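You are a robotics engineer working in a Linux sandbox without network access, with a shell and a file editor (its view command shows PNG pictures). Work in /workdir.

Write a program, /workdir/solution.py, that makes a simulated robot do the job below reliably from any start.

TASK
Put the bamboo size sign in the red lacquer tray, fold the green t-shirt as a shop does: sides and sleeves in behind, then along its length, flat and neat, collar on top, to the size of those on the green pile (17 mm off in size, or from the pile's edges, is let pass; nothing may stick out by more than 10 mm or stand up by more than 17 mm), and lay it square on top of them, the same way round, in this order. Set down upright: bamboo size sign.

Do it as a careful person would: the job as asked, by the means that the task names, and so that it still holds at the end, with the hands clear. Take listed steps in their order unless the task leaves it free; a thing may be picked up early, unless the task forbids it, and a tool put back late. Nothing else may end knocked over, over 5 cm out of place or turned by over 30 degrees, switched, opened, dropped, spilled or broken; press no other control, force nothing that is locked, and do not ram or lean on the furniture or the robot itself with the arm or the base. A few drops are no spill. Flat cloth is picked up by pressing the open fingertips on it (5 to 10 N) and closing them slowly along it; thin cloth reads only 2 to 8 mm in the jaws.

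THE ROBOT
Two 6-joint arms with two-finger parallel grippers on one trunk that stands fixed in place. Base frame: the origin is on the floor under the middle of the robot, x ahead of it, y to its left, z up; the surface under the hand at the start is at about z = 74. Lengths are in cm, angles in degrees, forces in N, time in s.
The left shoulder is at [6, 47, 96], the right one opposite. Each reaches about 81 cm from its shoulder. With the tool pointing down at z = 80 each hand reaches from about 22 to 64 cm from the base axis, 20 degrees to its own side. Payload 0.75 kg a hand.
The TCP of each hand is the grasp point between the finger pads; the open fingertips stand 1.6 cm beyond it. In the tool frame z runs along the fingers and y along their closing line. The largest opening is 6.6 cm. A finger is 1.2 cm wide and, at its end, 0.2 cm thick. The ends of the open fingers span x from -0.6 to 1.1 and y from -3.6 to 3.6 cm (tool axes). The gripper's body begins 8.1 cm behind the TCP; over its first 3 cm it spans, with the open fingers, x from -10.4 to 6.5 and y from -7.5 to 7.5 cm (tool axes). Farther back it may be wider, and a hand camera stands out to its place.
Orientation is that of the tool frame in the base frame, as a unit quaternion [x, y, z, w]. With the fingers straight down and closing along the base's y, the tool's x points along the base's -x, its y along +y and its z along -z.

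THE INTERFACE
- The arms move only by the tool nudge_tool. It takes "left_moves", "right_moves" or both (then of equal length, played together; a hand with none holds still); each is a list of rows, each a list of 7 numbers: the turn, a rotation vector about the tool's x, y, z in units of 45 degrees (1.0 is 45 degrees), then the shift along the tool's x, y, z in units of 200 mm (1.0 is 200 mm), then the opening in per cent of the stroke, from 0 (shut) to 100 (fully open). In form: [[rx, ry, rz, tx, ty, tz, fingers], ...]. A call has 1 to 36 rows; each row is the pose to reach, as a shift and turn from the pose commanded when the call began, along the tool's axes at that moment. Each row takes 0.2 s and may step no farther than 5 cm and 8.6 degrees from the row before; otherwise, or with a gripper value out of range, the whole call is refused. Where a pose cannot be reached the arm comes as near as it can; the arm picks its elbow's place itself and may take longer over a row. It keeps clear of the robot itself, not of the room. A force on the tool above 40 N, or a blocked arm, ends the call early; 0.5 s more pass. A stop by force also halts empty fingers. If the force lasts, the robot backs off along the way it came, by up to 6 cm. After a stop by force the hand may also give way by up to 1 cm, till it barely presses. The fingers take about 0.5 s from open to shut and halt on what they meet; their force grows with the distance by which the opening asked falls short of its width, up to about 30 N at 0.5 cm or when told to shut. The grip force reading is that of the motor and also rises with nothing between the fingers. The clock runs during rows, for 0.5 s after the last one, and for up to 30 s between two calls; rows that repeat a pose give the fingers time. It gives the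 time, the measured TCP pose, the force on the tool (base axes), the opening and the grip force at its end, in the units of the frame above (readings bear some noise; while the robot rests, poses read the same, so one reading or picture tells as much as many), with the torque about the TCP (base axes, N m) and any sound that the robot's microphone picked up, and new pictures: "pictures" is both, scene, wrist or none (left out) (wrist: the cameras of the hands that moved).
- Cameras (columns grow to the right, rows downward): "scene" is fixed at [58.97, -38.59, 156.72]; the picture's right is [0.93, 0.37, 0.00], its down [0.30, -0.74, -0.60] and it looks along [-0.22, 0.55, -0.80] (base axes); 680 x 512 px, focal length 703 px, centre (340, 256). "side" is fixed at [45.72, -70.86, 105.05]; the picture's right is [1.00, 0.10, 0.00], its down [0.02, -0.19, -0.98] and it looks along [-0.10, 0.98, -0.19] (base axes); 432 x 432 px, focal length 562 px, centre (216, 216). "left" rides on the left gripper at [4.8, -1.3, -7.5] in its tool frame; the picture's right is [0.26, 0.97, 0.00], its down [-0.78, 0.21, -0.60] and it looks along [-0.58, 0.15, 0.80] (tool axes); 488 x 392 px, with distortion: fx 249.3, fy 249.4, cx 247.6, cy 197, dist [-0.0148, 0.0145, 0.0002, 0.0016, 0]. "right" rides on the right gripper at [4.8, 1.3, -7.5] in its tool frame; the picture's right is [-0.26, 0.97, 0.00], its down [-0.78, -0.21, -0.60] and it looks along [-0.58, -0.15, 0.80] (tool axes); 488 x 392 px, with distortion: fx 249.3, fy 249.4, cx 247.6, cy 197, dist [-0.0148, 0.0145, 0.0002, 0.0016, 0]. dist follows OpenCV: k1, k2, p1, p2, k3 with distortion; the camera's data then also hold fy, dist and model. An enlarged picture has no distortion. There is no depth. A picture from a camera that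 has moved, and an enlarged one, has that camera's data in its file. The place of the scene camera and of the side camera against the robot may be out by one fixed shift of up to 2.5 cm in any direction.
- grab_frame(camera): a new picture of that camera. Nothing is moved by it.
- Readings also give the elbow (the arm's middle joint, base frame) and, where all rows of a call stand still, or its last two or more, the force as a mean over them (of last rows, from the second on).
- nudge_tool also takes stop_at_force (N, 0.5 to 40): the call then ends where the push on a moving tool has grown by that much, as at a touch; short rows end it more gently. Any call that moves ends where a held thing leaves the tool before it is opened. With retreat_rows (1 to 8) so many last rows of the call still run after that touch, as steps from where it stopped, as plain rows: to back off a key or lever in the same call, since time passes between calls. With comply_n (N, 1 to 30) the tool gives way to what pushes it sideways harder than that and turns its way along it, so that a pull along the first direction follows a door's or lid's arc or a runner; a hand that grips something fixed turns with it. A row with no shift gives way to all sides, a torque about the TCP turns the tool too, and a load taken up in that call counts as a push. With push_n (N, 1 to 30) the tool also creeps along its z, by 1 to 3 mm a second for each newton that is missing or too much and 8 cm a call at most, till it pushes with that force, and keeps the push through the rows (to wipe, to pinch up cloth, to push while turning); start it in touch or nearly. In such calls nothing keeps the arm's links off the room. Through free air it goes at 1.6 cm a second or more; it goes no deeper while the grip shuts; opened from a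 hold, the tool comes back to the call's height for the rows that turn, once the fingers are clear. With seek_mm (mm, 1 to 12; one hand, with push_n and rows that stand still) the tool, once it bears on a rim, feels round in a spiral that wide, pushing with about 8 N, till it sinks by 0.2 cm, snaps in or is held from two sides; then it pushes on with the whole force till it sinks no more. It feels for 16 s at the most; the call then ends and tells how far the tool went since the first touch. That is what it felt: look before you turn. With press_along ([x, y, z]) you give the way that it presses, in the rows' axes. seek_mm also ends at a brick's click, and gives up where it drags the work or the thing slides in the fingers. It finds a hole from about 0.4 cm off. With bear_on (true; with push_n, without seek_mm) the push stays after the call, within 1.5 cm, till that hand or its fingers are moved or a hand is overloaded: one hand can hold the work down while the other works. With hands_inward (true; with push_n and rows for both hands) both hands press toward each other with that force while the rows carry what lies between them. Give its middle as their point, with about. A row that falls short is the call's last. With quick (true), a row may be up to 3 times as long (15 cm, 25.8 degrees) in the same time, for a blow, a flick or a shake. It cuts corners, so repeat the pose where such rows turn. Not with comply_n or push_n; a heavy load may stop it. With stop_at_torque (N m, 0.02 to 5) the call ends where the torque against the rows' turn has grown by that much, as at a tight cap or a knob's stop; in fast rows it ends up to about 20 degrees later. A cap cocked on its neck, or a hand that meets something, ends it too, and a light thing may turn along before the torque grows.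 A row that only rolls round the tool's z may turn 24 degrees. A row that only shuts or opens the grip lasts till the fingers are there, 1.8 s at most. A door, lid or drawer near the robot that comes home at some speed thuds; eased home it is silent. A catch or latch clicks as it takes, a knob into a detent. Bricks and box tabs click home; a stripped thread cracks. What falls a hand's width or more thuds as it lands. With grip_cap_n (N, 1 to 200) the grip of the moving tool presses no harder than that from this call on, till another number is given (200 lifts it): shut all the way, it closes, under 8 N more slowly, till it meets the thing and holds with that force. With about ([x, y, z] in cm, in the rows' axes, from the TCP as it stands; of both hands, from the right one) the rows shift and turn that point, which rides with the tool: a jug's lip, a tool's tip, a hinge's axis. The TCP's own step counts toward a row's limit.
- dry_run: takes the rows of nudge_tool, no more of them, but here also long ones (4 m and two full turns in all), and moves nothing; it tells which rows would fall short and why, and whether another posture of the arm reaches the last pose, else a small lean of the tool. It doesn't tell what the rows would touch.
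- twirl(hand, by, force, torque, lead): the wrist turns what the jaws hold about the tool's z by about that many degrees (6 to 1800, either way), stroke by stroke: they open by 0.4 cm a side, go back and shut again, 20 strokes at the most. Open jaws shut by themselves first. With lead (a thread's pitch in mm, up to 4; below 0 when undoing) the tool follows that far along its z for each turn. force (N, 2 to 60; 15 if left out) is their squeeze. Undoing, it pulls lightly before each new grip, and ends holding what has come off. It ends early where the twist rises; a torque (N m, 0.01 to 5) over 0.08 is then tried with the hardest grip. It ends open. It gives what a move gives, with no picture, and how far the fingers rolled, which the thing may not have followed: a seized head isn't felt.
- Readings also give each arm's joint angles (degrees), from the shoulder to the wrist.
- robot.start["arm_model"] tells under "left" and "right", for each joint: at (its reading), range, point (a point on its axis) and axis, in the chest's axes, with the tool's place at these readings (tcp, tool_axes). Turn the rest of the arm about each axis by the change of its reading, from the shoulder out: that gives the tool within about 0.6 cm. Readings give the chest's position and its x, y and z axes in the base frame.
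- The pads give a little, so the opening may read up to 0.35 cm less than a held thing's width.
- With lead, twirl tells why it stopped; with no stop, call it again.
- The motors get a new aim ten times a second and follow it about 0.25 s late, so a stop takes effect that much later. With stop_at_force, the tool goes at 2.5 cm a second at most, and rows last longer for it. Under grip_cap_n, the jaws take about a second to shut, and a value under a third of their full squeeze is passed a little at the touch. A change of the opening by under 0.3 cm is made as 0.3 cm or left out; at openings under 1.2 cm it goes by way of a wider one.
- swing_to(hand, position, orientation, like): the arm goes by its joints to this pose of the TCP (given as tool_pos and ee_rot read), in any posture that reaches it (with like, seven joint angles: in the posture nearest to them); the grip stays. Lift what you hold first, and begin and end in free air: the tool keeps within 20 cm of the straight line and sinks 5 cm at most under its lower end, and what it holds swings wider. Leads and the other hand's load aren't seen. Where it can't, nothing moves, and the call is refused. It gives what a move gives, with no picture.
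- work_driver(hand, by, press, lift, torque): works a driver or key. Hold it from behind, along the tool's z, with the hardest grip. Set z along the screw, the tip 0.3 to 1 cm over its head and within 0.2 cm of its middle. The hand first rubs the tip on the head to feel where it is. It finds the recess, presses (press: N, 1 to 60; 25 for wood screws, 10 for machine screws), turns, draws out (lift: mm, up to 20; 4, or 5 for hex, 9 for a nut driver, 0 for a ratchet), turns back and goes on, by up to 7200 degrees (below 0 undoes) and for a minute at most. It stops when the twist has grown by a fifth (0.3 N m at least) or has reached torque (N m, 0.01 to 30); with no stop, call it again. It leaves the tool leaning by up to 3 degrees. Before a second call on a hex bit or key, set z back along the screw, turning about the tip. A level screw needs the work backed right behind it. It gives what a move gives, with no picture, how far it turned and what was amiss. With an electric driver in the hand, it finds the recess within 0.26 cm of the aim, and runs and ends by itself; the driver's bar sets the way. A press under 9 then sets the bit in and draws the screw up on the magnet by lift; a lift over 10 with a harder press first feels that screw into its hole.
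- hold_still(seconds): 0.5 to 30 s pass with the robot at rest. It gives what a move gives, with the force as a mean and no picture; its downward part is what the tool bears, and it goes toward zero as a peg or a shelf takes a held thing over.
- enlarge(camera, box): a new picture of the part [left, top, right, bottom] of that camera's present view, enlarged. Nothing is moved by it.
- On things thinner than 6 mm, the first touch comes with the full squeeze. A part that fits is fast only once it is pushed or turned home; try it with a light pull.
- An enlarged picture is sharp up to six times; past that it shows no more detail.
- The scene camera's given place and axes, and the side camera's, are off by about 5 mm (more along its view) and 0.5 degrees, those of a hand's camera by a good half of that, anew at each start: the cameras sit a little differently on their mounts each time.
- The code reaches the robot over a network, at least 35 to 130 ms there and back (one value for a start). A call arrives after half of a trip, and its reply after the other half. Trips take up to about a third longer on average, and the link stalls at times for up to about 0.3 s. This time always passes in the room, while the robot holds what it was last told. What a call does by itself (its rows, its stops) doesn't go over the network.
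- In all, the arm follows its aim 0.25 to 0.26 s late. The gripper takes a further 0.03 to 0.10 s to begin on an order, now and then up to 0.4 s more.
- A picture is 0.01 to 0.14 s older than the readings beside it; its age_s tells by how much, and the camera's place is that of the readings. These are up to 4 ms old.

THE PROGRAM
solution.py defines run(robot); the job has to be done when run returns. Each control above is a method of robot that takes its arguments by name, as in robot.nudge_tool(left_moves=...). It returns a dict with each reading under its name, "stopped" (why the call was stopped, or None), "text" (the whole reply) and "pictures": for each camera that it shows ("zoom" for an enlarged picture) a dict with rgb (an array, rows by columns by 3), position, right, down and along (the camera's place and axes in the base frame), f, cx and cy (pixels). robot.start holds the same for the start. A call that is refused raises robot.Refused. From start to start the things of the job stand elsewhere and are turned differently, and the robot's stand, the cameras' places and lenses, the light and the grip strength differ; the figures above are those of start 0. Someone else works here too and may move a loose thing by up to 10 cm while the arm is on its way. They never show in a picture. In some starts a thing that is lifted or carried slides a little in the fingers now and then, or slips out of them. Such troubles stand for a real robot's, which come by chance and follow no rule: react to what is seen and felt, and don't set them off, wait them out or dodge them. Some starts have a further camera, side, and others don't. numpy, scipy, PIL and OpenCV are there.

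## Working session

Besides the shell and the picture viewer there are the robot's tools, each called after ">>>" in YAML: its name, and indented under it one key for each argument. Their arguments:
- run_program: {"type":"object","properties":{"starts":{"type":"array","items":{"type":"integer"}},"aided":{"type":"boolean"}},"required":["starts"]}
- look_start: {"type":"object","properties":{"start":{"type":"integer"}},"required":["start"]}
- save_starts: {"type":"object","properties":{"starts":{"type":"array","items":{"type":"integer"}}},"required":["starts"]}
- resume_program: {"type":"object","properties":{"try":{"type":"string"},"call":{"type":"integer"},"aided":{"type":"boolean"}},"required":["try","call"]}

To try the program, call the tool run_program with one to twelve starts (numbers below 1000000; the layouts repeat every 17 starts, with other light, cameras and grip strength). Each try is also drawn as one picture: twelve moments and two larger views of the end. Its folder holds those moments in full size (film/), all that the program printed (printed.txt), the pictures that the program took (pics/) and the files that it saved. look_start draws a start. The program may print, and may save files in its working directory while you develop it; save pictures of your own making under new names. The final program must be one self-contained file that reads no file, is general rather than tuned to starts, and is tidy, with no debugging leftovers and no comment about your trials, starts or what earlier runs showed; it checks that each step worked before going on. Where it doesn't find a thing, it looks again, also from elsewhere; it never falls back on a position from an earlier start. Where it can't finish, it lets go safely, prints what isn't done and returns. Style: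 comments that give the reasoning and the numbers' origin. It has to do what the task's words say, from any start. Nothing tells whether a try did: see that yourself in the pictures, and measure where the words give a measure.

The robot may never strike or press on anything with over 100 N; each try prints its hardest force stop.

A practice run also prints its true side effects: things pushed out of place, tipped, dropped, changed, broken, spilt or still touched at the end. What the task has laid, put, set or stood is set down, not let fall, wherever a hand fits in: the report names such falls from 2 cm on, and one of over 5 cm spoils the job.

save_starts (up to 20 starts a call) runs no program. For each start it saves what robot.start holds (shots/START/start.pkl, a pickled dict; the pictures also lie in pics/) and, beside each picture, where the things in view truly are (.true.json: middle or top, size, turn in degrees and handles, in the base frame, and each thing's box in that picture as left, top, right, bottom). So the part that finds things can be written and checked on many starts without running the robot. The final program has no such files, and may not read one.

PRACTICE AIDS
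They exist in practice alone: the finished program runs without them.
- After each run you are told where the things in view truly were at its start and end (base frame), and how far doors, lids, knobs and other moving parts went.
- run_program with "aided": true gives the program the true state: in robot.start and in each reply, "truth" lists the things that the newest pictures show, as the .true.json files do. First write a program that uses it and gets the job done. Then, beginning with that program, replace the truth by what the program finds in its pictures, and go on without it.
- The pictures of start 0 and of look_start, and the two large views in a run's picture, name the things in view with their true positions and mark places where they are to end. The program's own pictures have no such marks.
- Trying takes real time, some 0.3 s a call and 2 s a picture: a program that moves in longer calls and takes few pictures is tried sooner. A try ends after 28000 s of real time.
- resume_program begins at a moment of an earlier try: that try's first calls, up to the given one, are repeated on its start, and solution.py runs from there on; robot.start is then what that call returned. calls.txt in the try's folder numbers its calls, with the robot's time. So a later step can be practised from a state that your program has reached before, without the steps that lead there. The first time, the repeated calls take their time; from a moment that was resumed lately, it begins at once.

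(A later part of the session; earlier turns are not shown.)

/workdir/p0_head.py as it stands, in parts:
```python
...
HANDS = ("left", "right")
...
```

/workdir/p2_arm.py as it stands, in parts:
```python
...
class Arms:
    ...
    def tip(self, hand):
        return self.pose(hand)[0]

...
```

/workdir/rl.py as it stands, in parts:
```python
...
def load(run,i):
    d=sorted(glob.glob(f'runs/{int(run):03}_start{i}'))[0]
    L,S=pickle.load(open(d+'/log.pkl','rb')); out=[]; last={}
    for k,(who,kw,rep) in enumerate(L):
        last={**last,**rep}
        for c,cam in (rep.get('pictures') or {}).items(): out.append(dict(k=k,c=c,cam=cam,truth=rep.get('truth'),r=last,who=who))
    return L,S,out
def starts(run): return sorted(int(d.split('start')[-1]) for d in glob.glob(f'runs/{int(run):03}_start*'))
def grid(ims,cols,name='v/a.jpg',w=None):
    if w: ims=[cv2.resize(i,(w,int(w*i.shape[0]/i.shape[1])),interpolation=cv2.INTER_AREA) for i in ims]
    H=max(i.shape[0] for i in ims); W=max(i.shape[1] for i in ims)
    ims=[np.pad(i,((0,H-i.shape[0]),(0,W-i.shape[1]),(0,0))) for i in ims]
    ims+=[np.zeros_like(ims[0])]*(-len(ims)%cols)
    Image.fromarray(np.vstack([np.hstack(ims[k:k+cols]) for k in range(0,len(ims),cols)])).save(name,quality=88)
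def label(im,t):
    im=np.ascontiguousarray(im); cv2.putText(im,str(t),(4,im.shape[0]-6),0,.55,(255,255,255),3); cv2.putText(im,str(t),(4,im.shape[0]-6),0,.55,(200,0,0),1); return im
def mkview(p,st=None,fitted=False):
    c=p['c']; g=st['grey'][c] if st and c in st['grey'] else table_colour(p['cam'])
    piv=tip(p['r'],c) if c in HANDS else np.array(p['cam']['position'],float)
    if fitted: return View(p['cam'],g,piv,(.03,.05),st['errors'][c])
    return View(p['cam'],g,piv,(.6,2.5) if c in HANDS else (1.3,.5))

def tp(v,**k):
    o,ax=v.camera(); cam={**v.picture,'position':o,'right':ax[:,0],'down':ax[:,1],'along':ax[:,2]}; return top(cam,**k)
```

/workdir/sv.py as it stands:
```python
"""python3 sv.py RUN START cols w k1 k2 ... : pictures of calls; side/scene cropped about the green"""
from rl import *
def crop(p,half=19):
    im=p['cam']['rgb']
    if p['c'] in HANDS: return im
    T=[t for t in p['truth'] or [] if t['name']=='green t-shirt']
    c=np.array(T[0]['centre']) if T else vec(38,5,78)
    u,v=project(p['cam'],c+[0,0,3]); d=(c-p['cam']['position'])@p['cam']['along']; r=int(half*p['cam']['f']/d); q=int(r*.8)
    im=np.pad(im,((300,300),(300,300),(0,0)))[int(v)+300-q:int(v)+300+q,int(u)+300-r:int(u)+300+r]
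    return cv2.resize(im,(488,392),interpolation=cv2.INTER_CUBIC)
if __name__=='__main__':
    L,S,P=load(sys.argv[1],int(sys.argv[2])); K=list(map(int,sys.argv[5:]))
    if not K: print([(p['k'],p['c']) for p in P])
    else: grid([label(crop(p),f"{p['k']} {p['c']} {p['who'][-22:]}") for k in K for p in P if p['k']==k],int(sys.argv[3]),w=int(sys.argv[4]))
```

View /workdir/v/a.jpg

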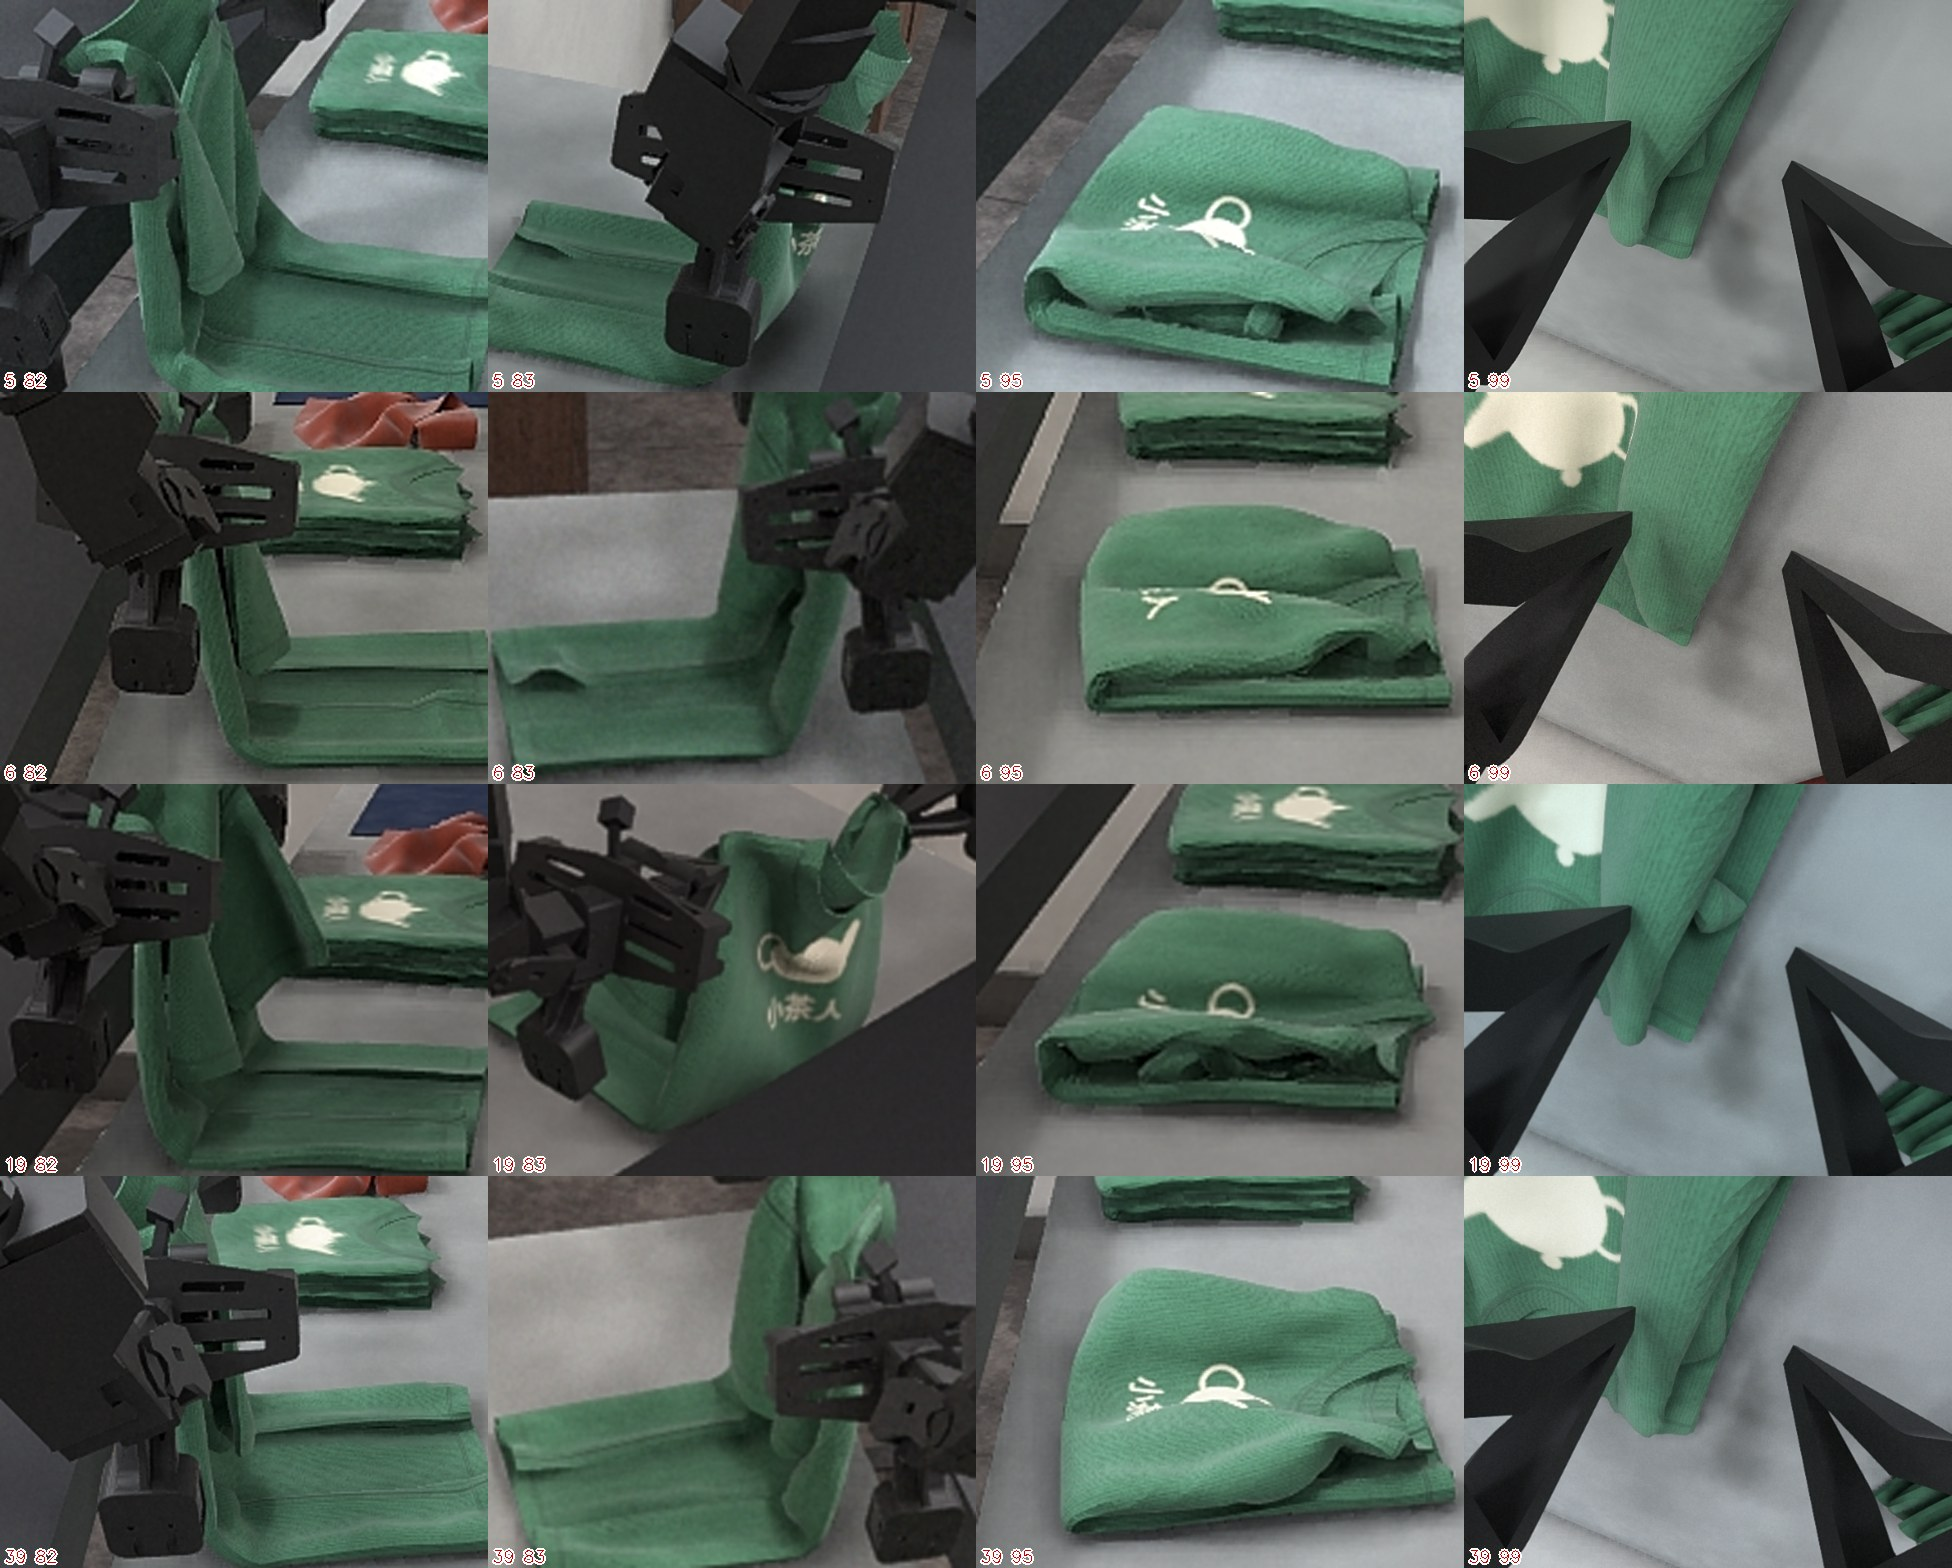

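```bash
cd /workdir && for i in 18 29; do sed -n '/== fold_first/,/== fold_second/p' runs/010_start$i/log.txt | grep -v 'travel' | sed 's/_run_module_as_main.//; s/_run_code.//'; done; tail -12 runs/010_start44/log.txt | cut -c1-160; python3 - <<'EOF'
from sv import *
ims=[]
for i in (18,29,44):
    L,S,P=load(10,i); D={p['k']:p for p in P}; st=S[1][2]
    A,B=[tp(mkview(D[k],st,True),s=7,x0=16,x1=72,y0=-40,y1=30) for k in (29,30)]; A[:,266:]=B[:,266:]; ims.append(A)
    for k,h in ((33,17),(34,17),(40,27)): ims.append(label(crop(D[k],h),f'{i} {k}'))
grid(ims,4)
for i in starts(10):
    L,S,P=load(10,i); print(i,[(L[k][2]['left_width'],L[k][2]['right_width']) for k in (36,37,38,52,55)], [round(L[k][2]['time']-L[k-1][2]['time'],1) for k in (37,38,39)])
EOF
```

```text
== fold_first_side (after call 30) cpu=1.2
  # part [40.03, -32.15, 81.66] 1.0
  # part [42.11, -30.83, 85.61] 1.0
[32] fold_first_side.pinch.hover t=37.8 | l [35.1, 7.5, 77.2] F=[0, -1, 3] w=3.63 g=0 | r [32.5, -26.4, 77.4] F=[1, 0, 3] w=3.56 g=0
  # hand error left [0.18, -0.55, -0.04, -0.87, -0.34, 1.54] [0.27, 0.0, 0.0]
  # hand error right [-0.02, 0.11, 0.02, 0.21, 0.15, -1.0] [0.18, 0.0, 0.0]
[35] pinch.press.shift t=40.3 | l [34.7, 8.5, 74.2] F=[0, 1, 6] w=3.63 g=0 | r [32.0, -26.6, 74.5] F=[0, 1, 2] w=3.56 g=0
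[36] fold_first_side.pinch.shut t=47.5 | l [34.8, 8.5, 74.1] F=[-2, 2, 9] w=0.62 g=5 | r [32.0, -26.5, 74.2] F=[-2, -3, 8] w=0.0 g=14
[37] fold_first_side.carry t=49.3 STOP=stopped in row 4 (right hand): the held thing left the tool; the commanded pose is now the measured one | l [34.1, 9.3, 80.2] F=[1, -1, -1] w=0.31 g=26 | r [31.3, -27.0, 80.9] F=[1, 0, 0] w=0.0 g=15
   TEXT ['stopped in row 4 (right hand): the held thing left the tool; the commanded pose is now the measured one']
[38] fold_first_side.carry t=56.6 | l [60.8, 10.0, 75.9] F=[2, -3, 2] w=0.31 g=25 | r [60.6, -25.6, 75.2] F=[-9, -4, 2] w=0.0 g=15
[39] fold_first_side t=58.1 | l [60.8, 10.0, 75.6] F=[8, -6, -1] w=2.42 g=0 | r [60.5, -25.6, 75.2] F=[-2, 0, -2] w=2.39 g=0
[41] fold_first_side.carry t=59.8 | l [62.7, 10.9, 80.9] F=[0, -1, -3] w=2.42 g=0 | r [62.9, -26.0, 81.6] F=[8, 4, -4] w=2.39 g=0
== fold_second_side (after call 44) cpu=1.6
== fold_first_side (after call 30) cpu=1.1
  # part [37.92, -33.62, 66.93] 1.0
  # part [47.42, -30.78, 83.68] 1.0
[32] fold_first_side.pinch.hover t=38.7 | l [43.6, 5.9, 76.9] F=[2, -2, 1] w=3.65 g=0 | r [37.8, -25.9, 77.3] F=[2, 1, 1] w=3.57 g=0
  # hand error left [0.17, -0.37, -0.27, -0.25, -0.41, 3.21] [0.27, 0.0, 0.0]
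  # hand error right [0.2, 0.04, -0.1, -0.07, -0.5, 1.45] [0.2, 0.0, 0.0]
[35] pinch.press.shift t=41.7 | l [42.9, 6.7, 74.2] F=[-4, 5, 9] w=3.55 g=0 | r [37.3, -26.2, 74.5] F=[0, -1, 2] w=3.57 g=0
[36] fold_first_side.pinch.shut t=44.3 | l [43.0, 6.7, 74.2] F=[-5, 6, 8] w=0.3 g=33 | r [37.4, -26.0, 74.3] F=[2, 1, 10] w=0.21 g=25
[37] fold_first_side.carry t=48.2 | l [23.6, 9.7, 111.6] F=[0, 0, -3] w=0.3 g=32 | r [23.7, -25.9, 112.5] F=[0, 1, -3] w=0.21 g=25
[38] fold_first_side.carry t=53.6 | l [60.9, 9.5, 75.5] F=[2, -2, 2] w=0.3 g=33 | r [60.6, -25.5, 75.3] F=[-8, -4, 3] w=0.21 g=25
[39] fold_first_side t=54.6 | l [60.9, 9.6, 75.1] F=[5, -4, 1] w=2.39 g=0 | r [60.7, -25.5, 75.4] F=[-9, -4, 3] w=2.39 g=0
[41] fold_first_side.carry t=56.5 | l [62.9, 10.6, 80.4] F=[1, 0, -4] w=2.39 g=0 | r [63.0, -25.9, 81.8] F=[8, 4, -3] w=2.39 g=0
== fold_second_side (after call 44) cpu=1.5
    step()
    ~~~~^^
  File "solution.py", line 813, in fold_in_half
    outline, _ = self.measure_strip()
                 ~~~~~~~~~~~~~~~~~~^^
  File "solution.py", line 794, in measure_strip
    note('strip', match, strip.pose, left + right, side_of(outline, strip, 0, -2.5, 2.5))
                                                   ~~~~~~~^^^^^^^^^^^^^^^^^^^^^^^^^^^^^^
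  File "solution.py", line 378, in side_of
    raise Failed("an edge of the t-shirt is not where it should be")
<run_path>.Failed: an edge of the t-shirt is not where it should be

0 [(0.32, 0.35), (0.32, 0.35), (0.32, 0.35), (0.23, 0.2), (0.23, 0.2)] [3.4, 5.5, 5.6]
5 [(0.59, 0.22), (0.3, 0.22), (0.3, 0.18), (0.22, 0.18), (0.22, 0.18)] [3.3, 5.2, 0.9]
6 [(0.7, 0.61), (0.34, 0.36), (0.32, 0.36), (0.25, 0.21), (0.21, 0.21)] [3.4, 5.2, 5.6]
18 [(0.62, 0.0), (0.31, 0.0), (0.31, 0.0), (0.0, 0.0), (0.0, 0.0)] [1.8, 7.3, 1.5]
19 [(0.34, 0.6), (0.34, 0.36), (0.32, 0.36), (0.24, 0.21), (0.2, 0.21)] [3.4, 5.5, 0.9]
29 [(0.3, 0.21), (0.3, 0.21), (0.3, 0.21), (0.25, 0.0), (0.23, 0.0)] [3.9, 5.4, 1.0]
39 [(0.35, 0.23), (0.35, 0.2), (0.35, 0.2), (0.2, 0.2), (0.2, 0.2)] [3.3, 5.2, 1.4]
44 [(0.31, 0.34), (0.31, 0.34), (0.31, 0.34), (0.25, 0.22), (0.25, 0.22)] [4.2, 5.2, 1.0]
```

View /workdir/v/a.jpg

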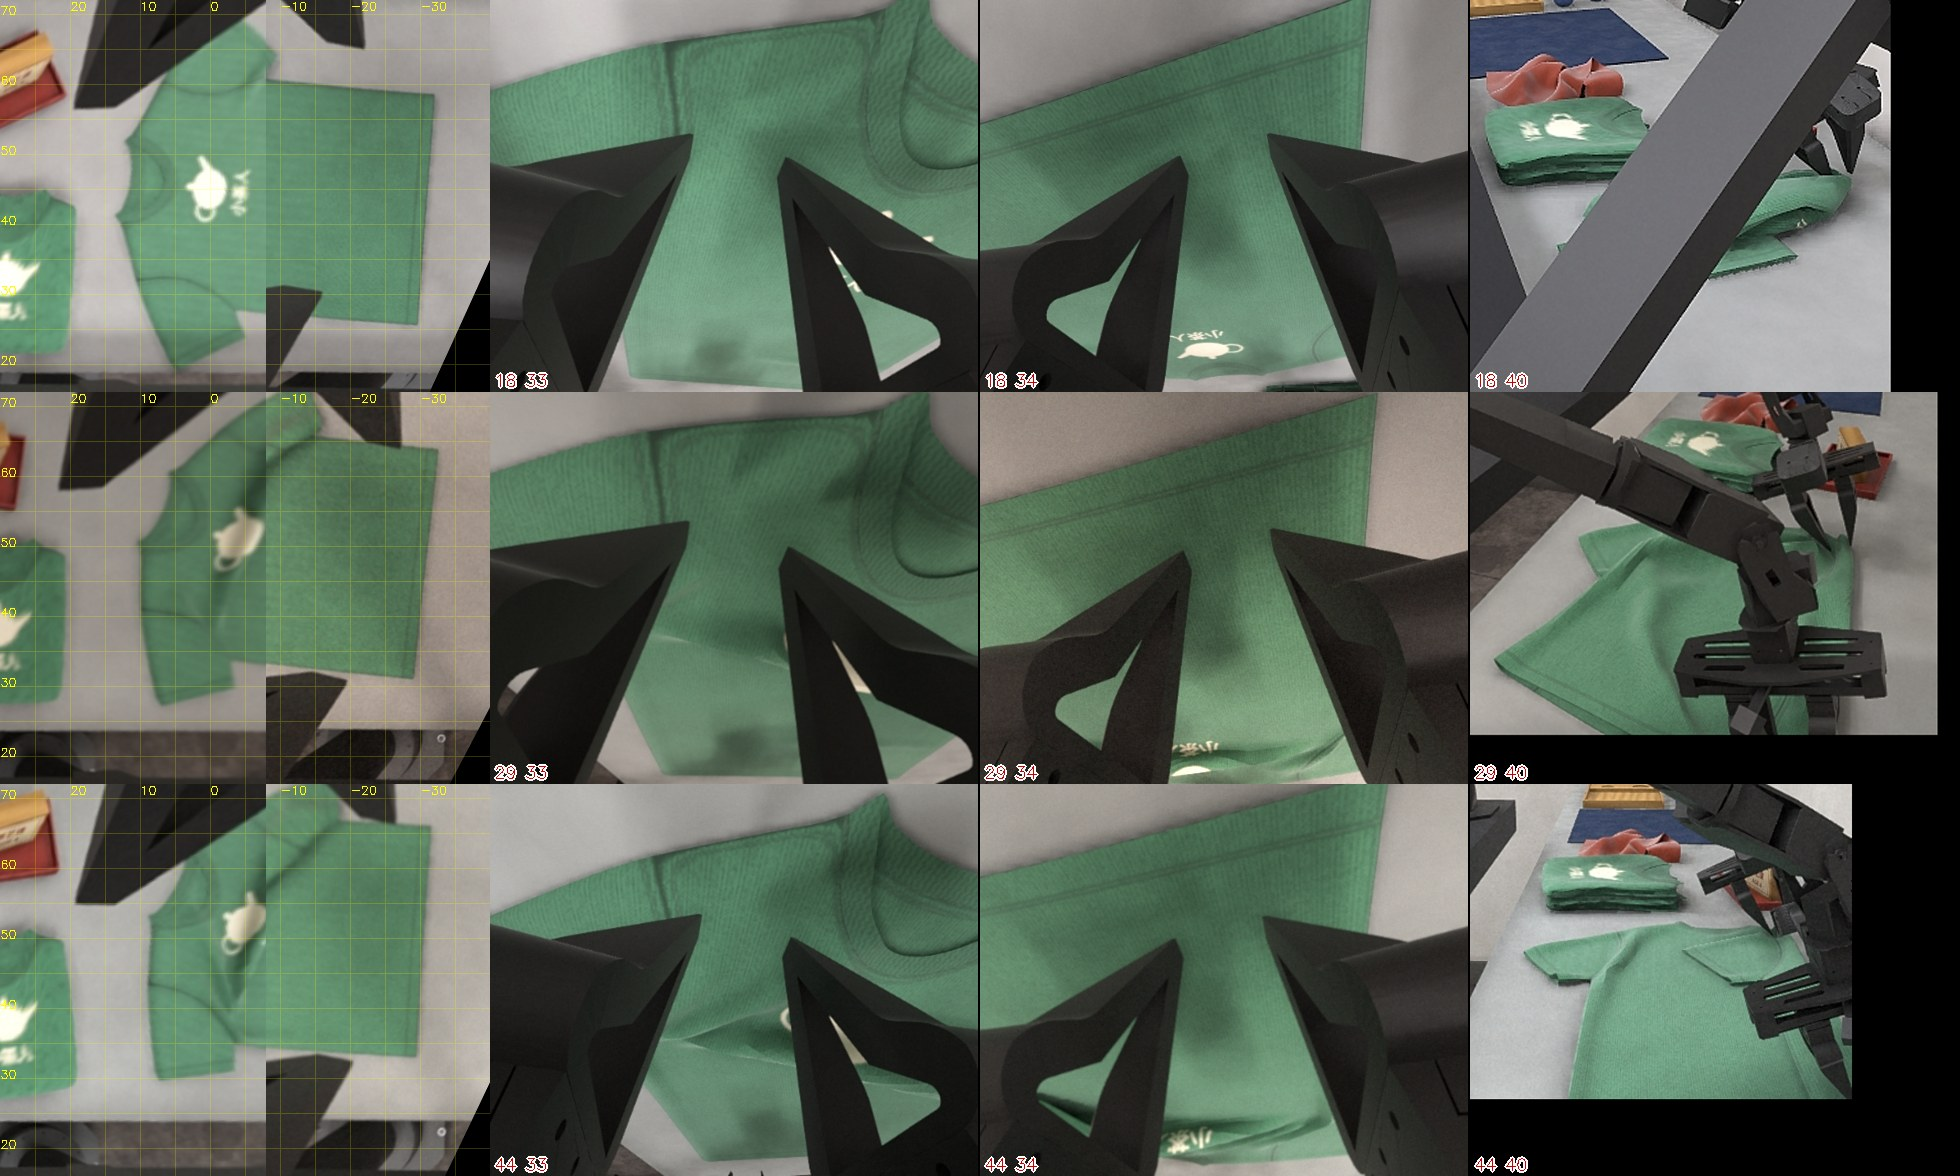

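```bash
cd /workdir && for i in 0 5 6 19 39 44; do echo $i $(grep -h -E '# (far|strip|ends)' runs/010_start$i/log.txt); done; python3 - <<'EOF'
from rl import *
for i in (0,5,6,19,39,44):
    L,S,P=load(10,i); D={p['k']:p for p in P}
    t=get(D[44]['truth'],'green t-shirt'); c=np.array(t['own_corners']); n=np.array(t['neck']); u=get(D[61]['truth'],'green t-shirt'); e=np.array(u['own_corners'])
    mid=c[1][0]+16.65
    print(i,'first: hem corner',round(c[0][0]-mid,1),'cuff',round(c[3][0]-(c[2][0]+25.2),1),'| second: hem corner',round(e[1][0]-mid,1),'cuff',round(e[2][0]-(c[2][0]+25.2),1),'neck moved',(np.array(u['neck'])-n).round(1)[:2], 'tips',[(tip(L[55][2],h)-tip(L[52][2],h)).round(1).tolist() for h in HANDS])
EOF
```

```text
0 # far [10.45, 9.78] # ends [0.23, -0.14, 0.07] [-0.55, 0.59, 0.22] # strip 0.87 [54.36, -28.81, 89.2] [18.64, 16.88] [42.49, 42.54] # strip 0.85 [66.36, -1.8, 179.61] [16.54, 17.31] [43.26, 43.1]
5 # far [9.12, 10.25] # ends [0.11, -1.15, 0.53] [-0.39, 0.29, 0.01] # strip 0.89 [53.8, -29.44, 87.78] [19.4, 17.33] [42.71, 42.19] # strip 0.85 [67.53, -0.86, 179.67] [17.7, 17.65] [43.32, 43.02]
6 # far [10.28, 9.92] # ends [0.13, -0.43, 0.14] [-0.28, 0.51, -0.06] # strip 0.89 [54.96, -29.62, 89.79] [19.01, 17.2] [42.81, 42.41] # strip 0.87 [67.43, -0.43, 181.65] [17.08, 17.33] [43.29, 43.15]
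19 # far [10.32, 9.67] # ends [0.11, -0.21, 0.36] [-0.24, 0.7, 0.12] # strip 0.91 [54.81, -28.39, 89.5] [19.3, 17.36] [42.48, 42.37] # strip 0.83 [67.88, -0.15, 179.92] [17.64, 18.1] [42.95, 43.14]
39 # far [9.3, 10.53] # ends [0.04, -0.82, 0.23] [-0.28, 0.45, 0.11] # strip 0.91 [54.34, -29.53, 89.07] [19.22, 18.1] [42.3, 42.31] # strip 0.81 [67.88, -0.49, 180.15] [17.68, 18.22] [43.48, 43.37]
44 # far [10.17, 9.62] # ends [0.08, -0.75, 0.47] [-0.22, 0.3, 0.19] # strip 0.86 [55.91, -28.54, 91.81] [18.1, 17.63] [42.47, 42.31]
0 first: hem corner 4.1 cuff -4.5 | second: hem corner -1.2 cuff 9.4 neck moved [-0.2 -0.2] tips [[29.1, 0.7, 2.4], [11.8, 0.6, 1.4]]
5 first: hem corner 3.9 cuff -4.9 | second: hem corner -4.4 cuff 7.7 neck moved [-0.1 -0.1] tips [[28.3, -1.8, 2.6], [9.3, -0.1, 1.1]]
6 first: hem corner 3.7 cuff -5.0 | second: hem corner -2.5 cuff 8.5 neck moved [-0.4 -0.1] tips [[28.9, 0.8, 2.6], [11.7, 0.5, 1.0]]
19 first: hem corner 4.0 cuff -5.4 | second: hem corner -2.5 cuff 6.6 neck moved [-0.3 -0.1] tips [[28.9, 0.6, 2.6], [11.8, 0.6, 1.2]]
39 first: hem corner 3.2 cuff -5.1 | second: hem corner -3.6 cuff 6.7 neck moved [-0.2 -0.1] tips [[28.4, -1.1, 2.3], [9.7, 0.1, 1.3]]
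44 first: hem corner 3.6 cuff -5.4 | second: hem corner -1.4 cuff 7.2 neck moved [-0.4 -0.2] tips [[28.8, 0.6, 2.8], [11.5, 0.5, 1.5]]
```

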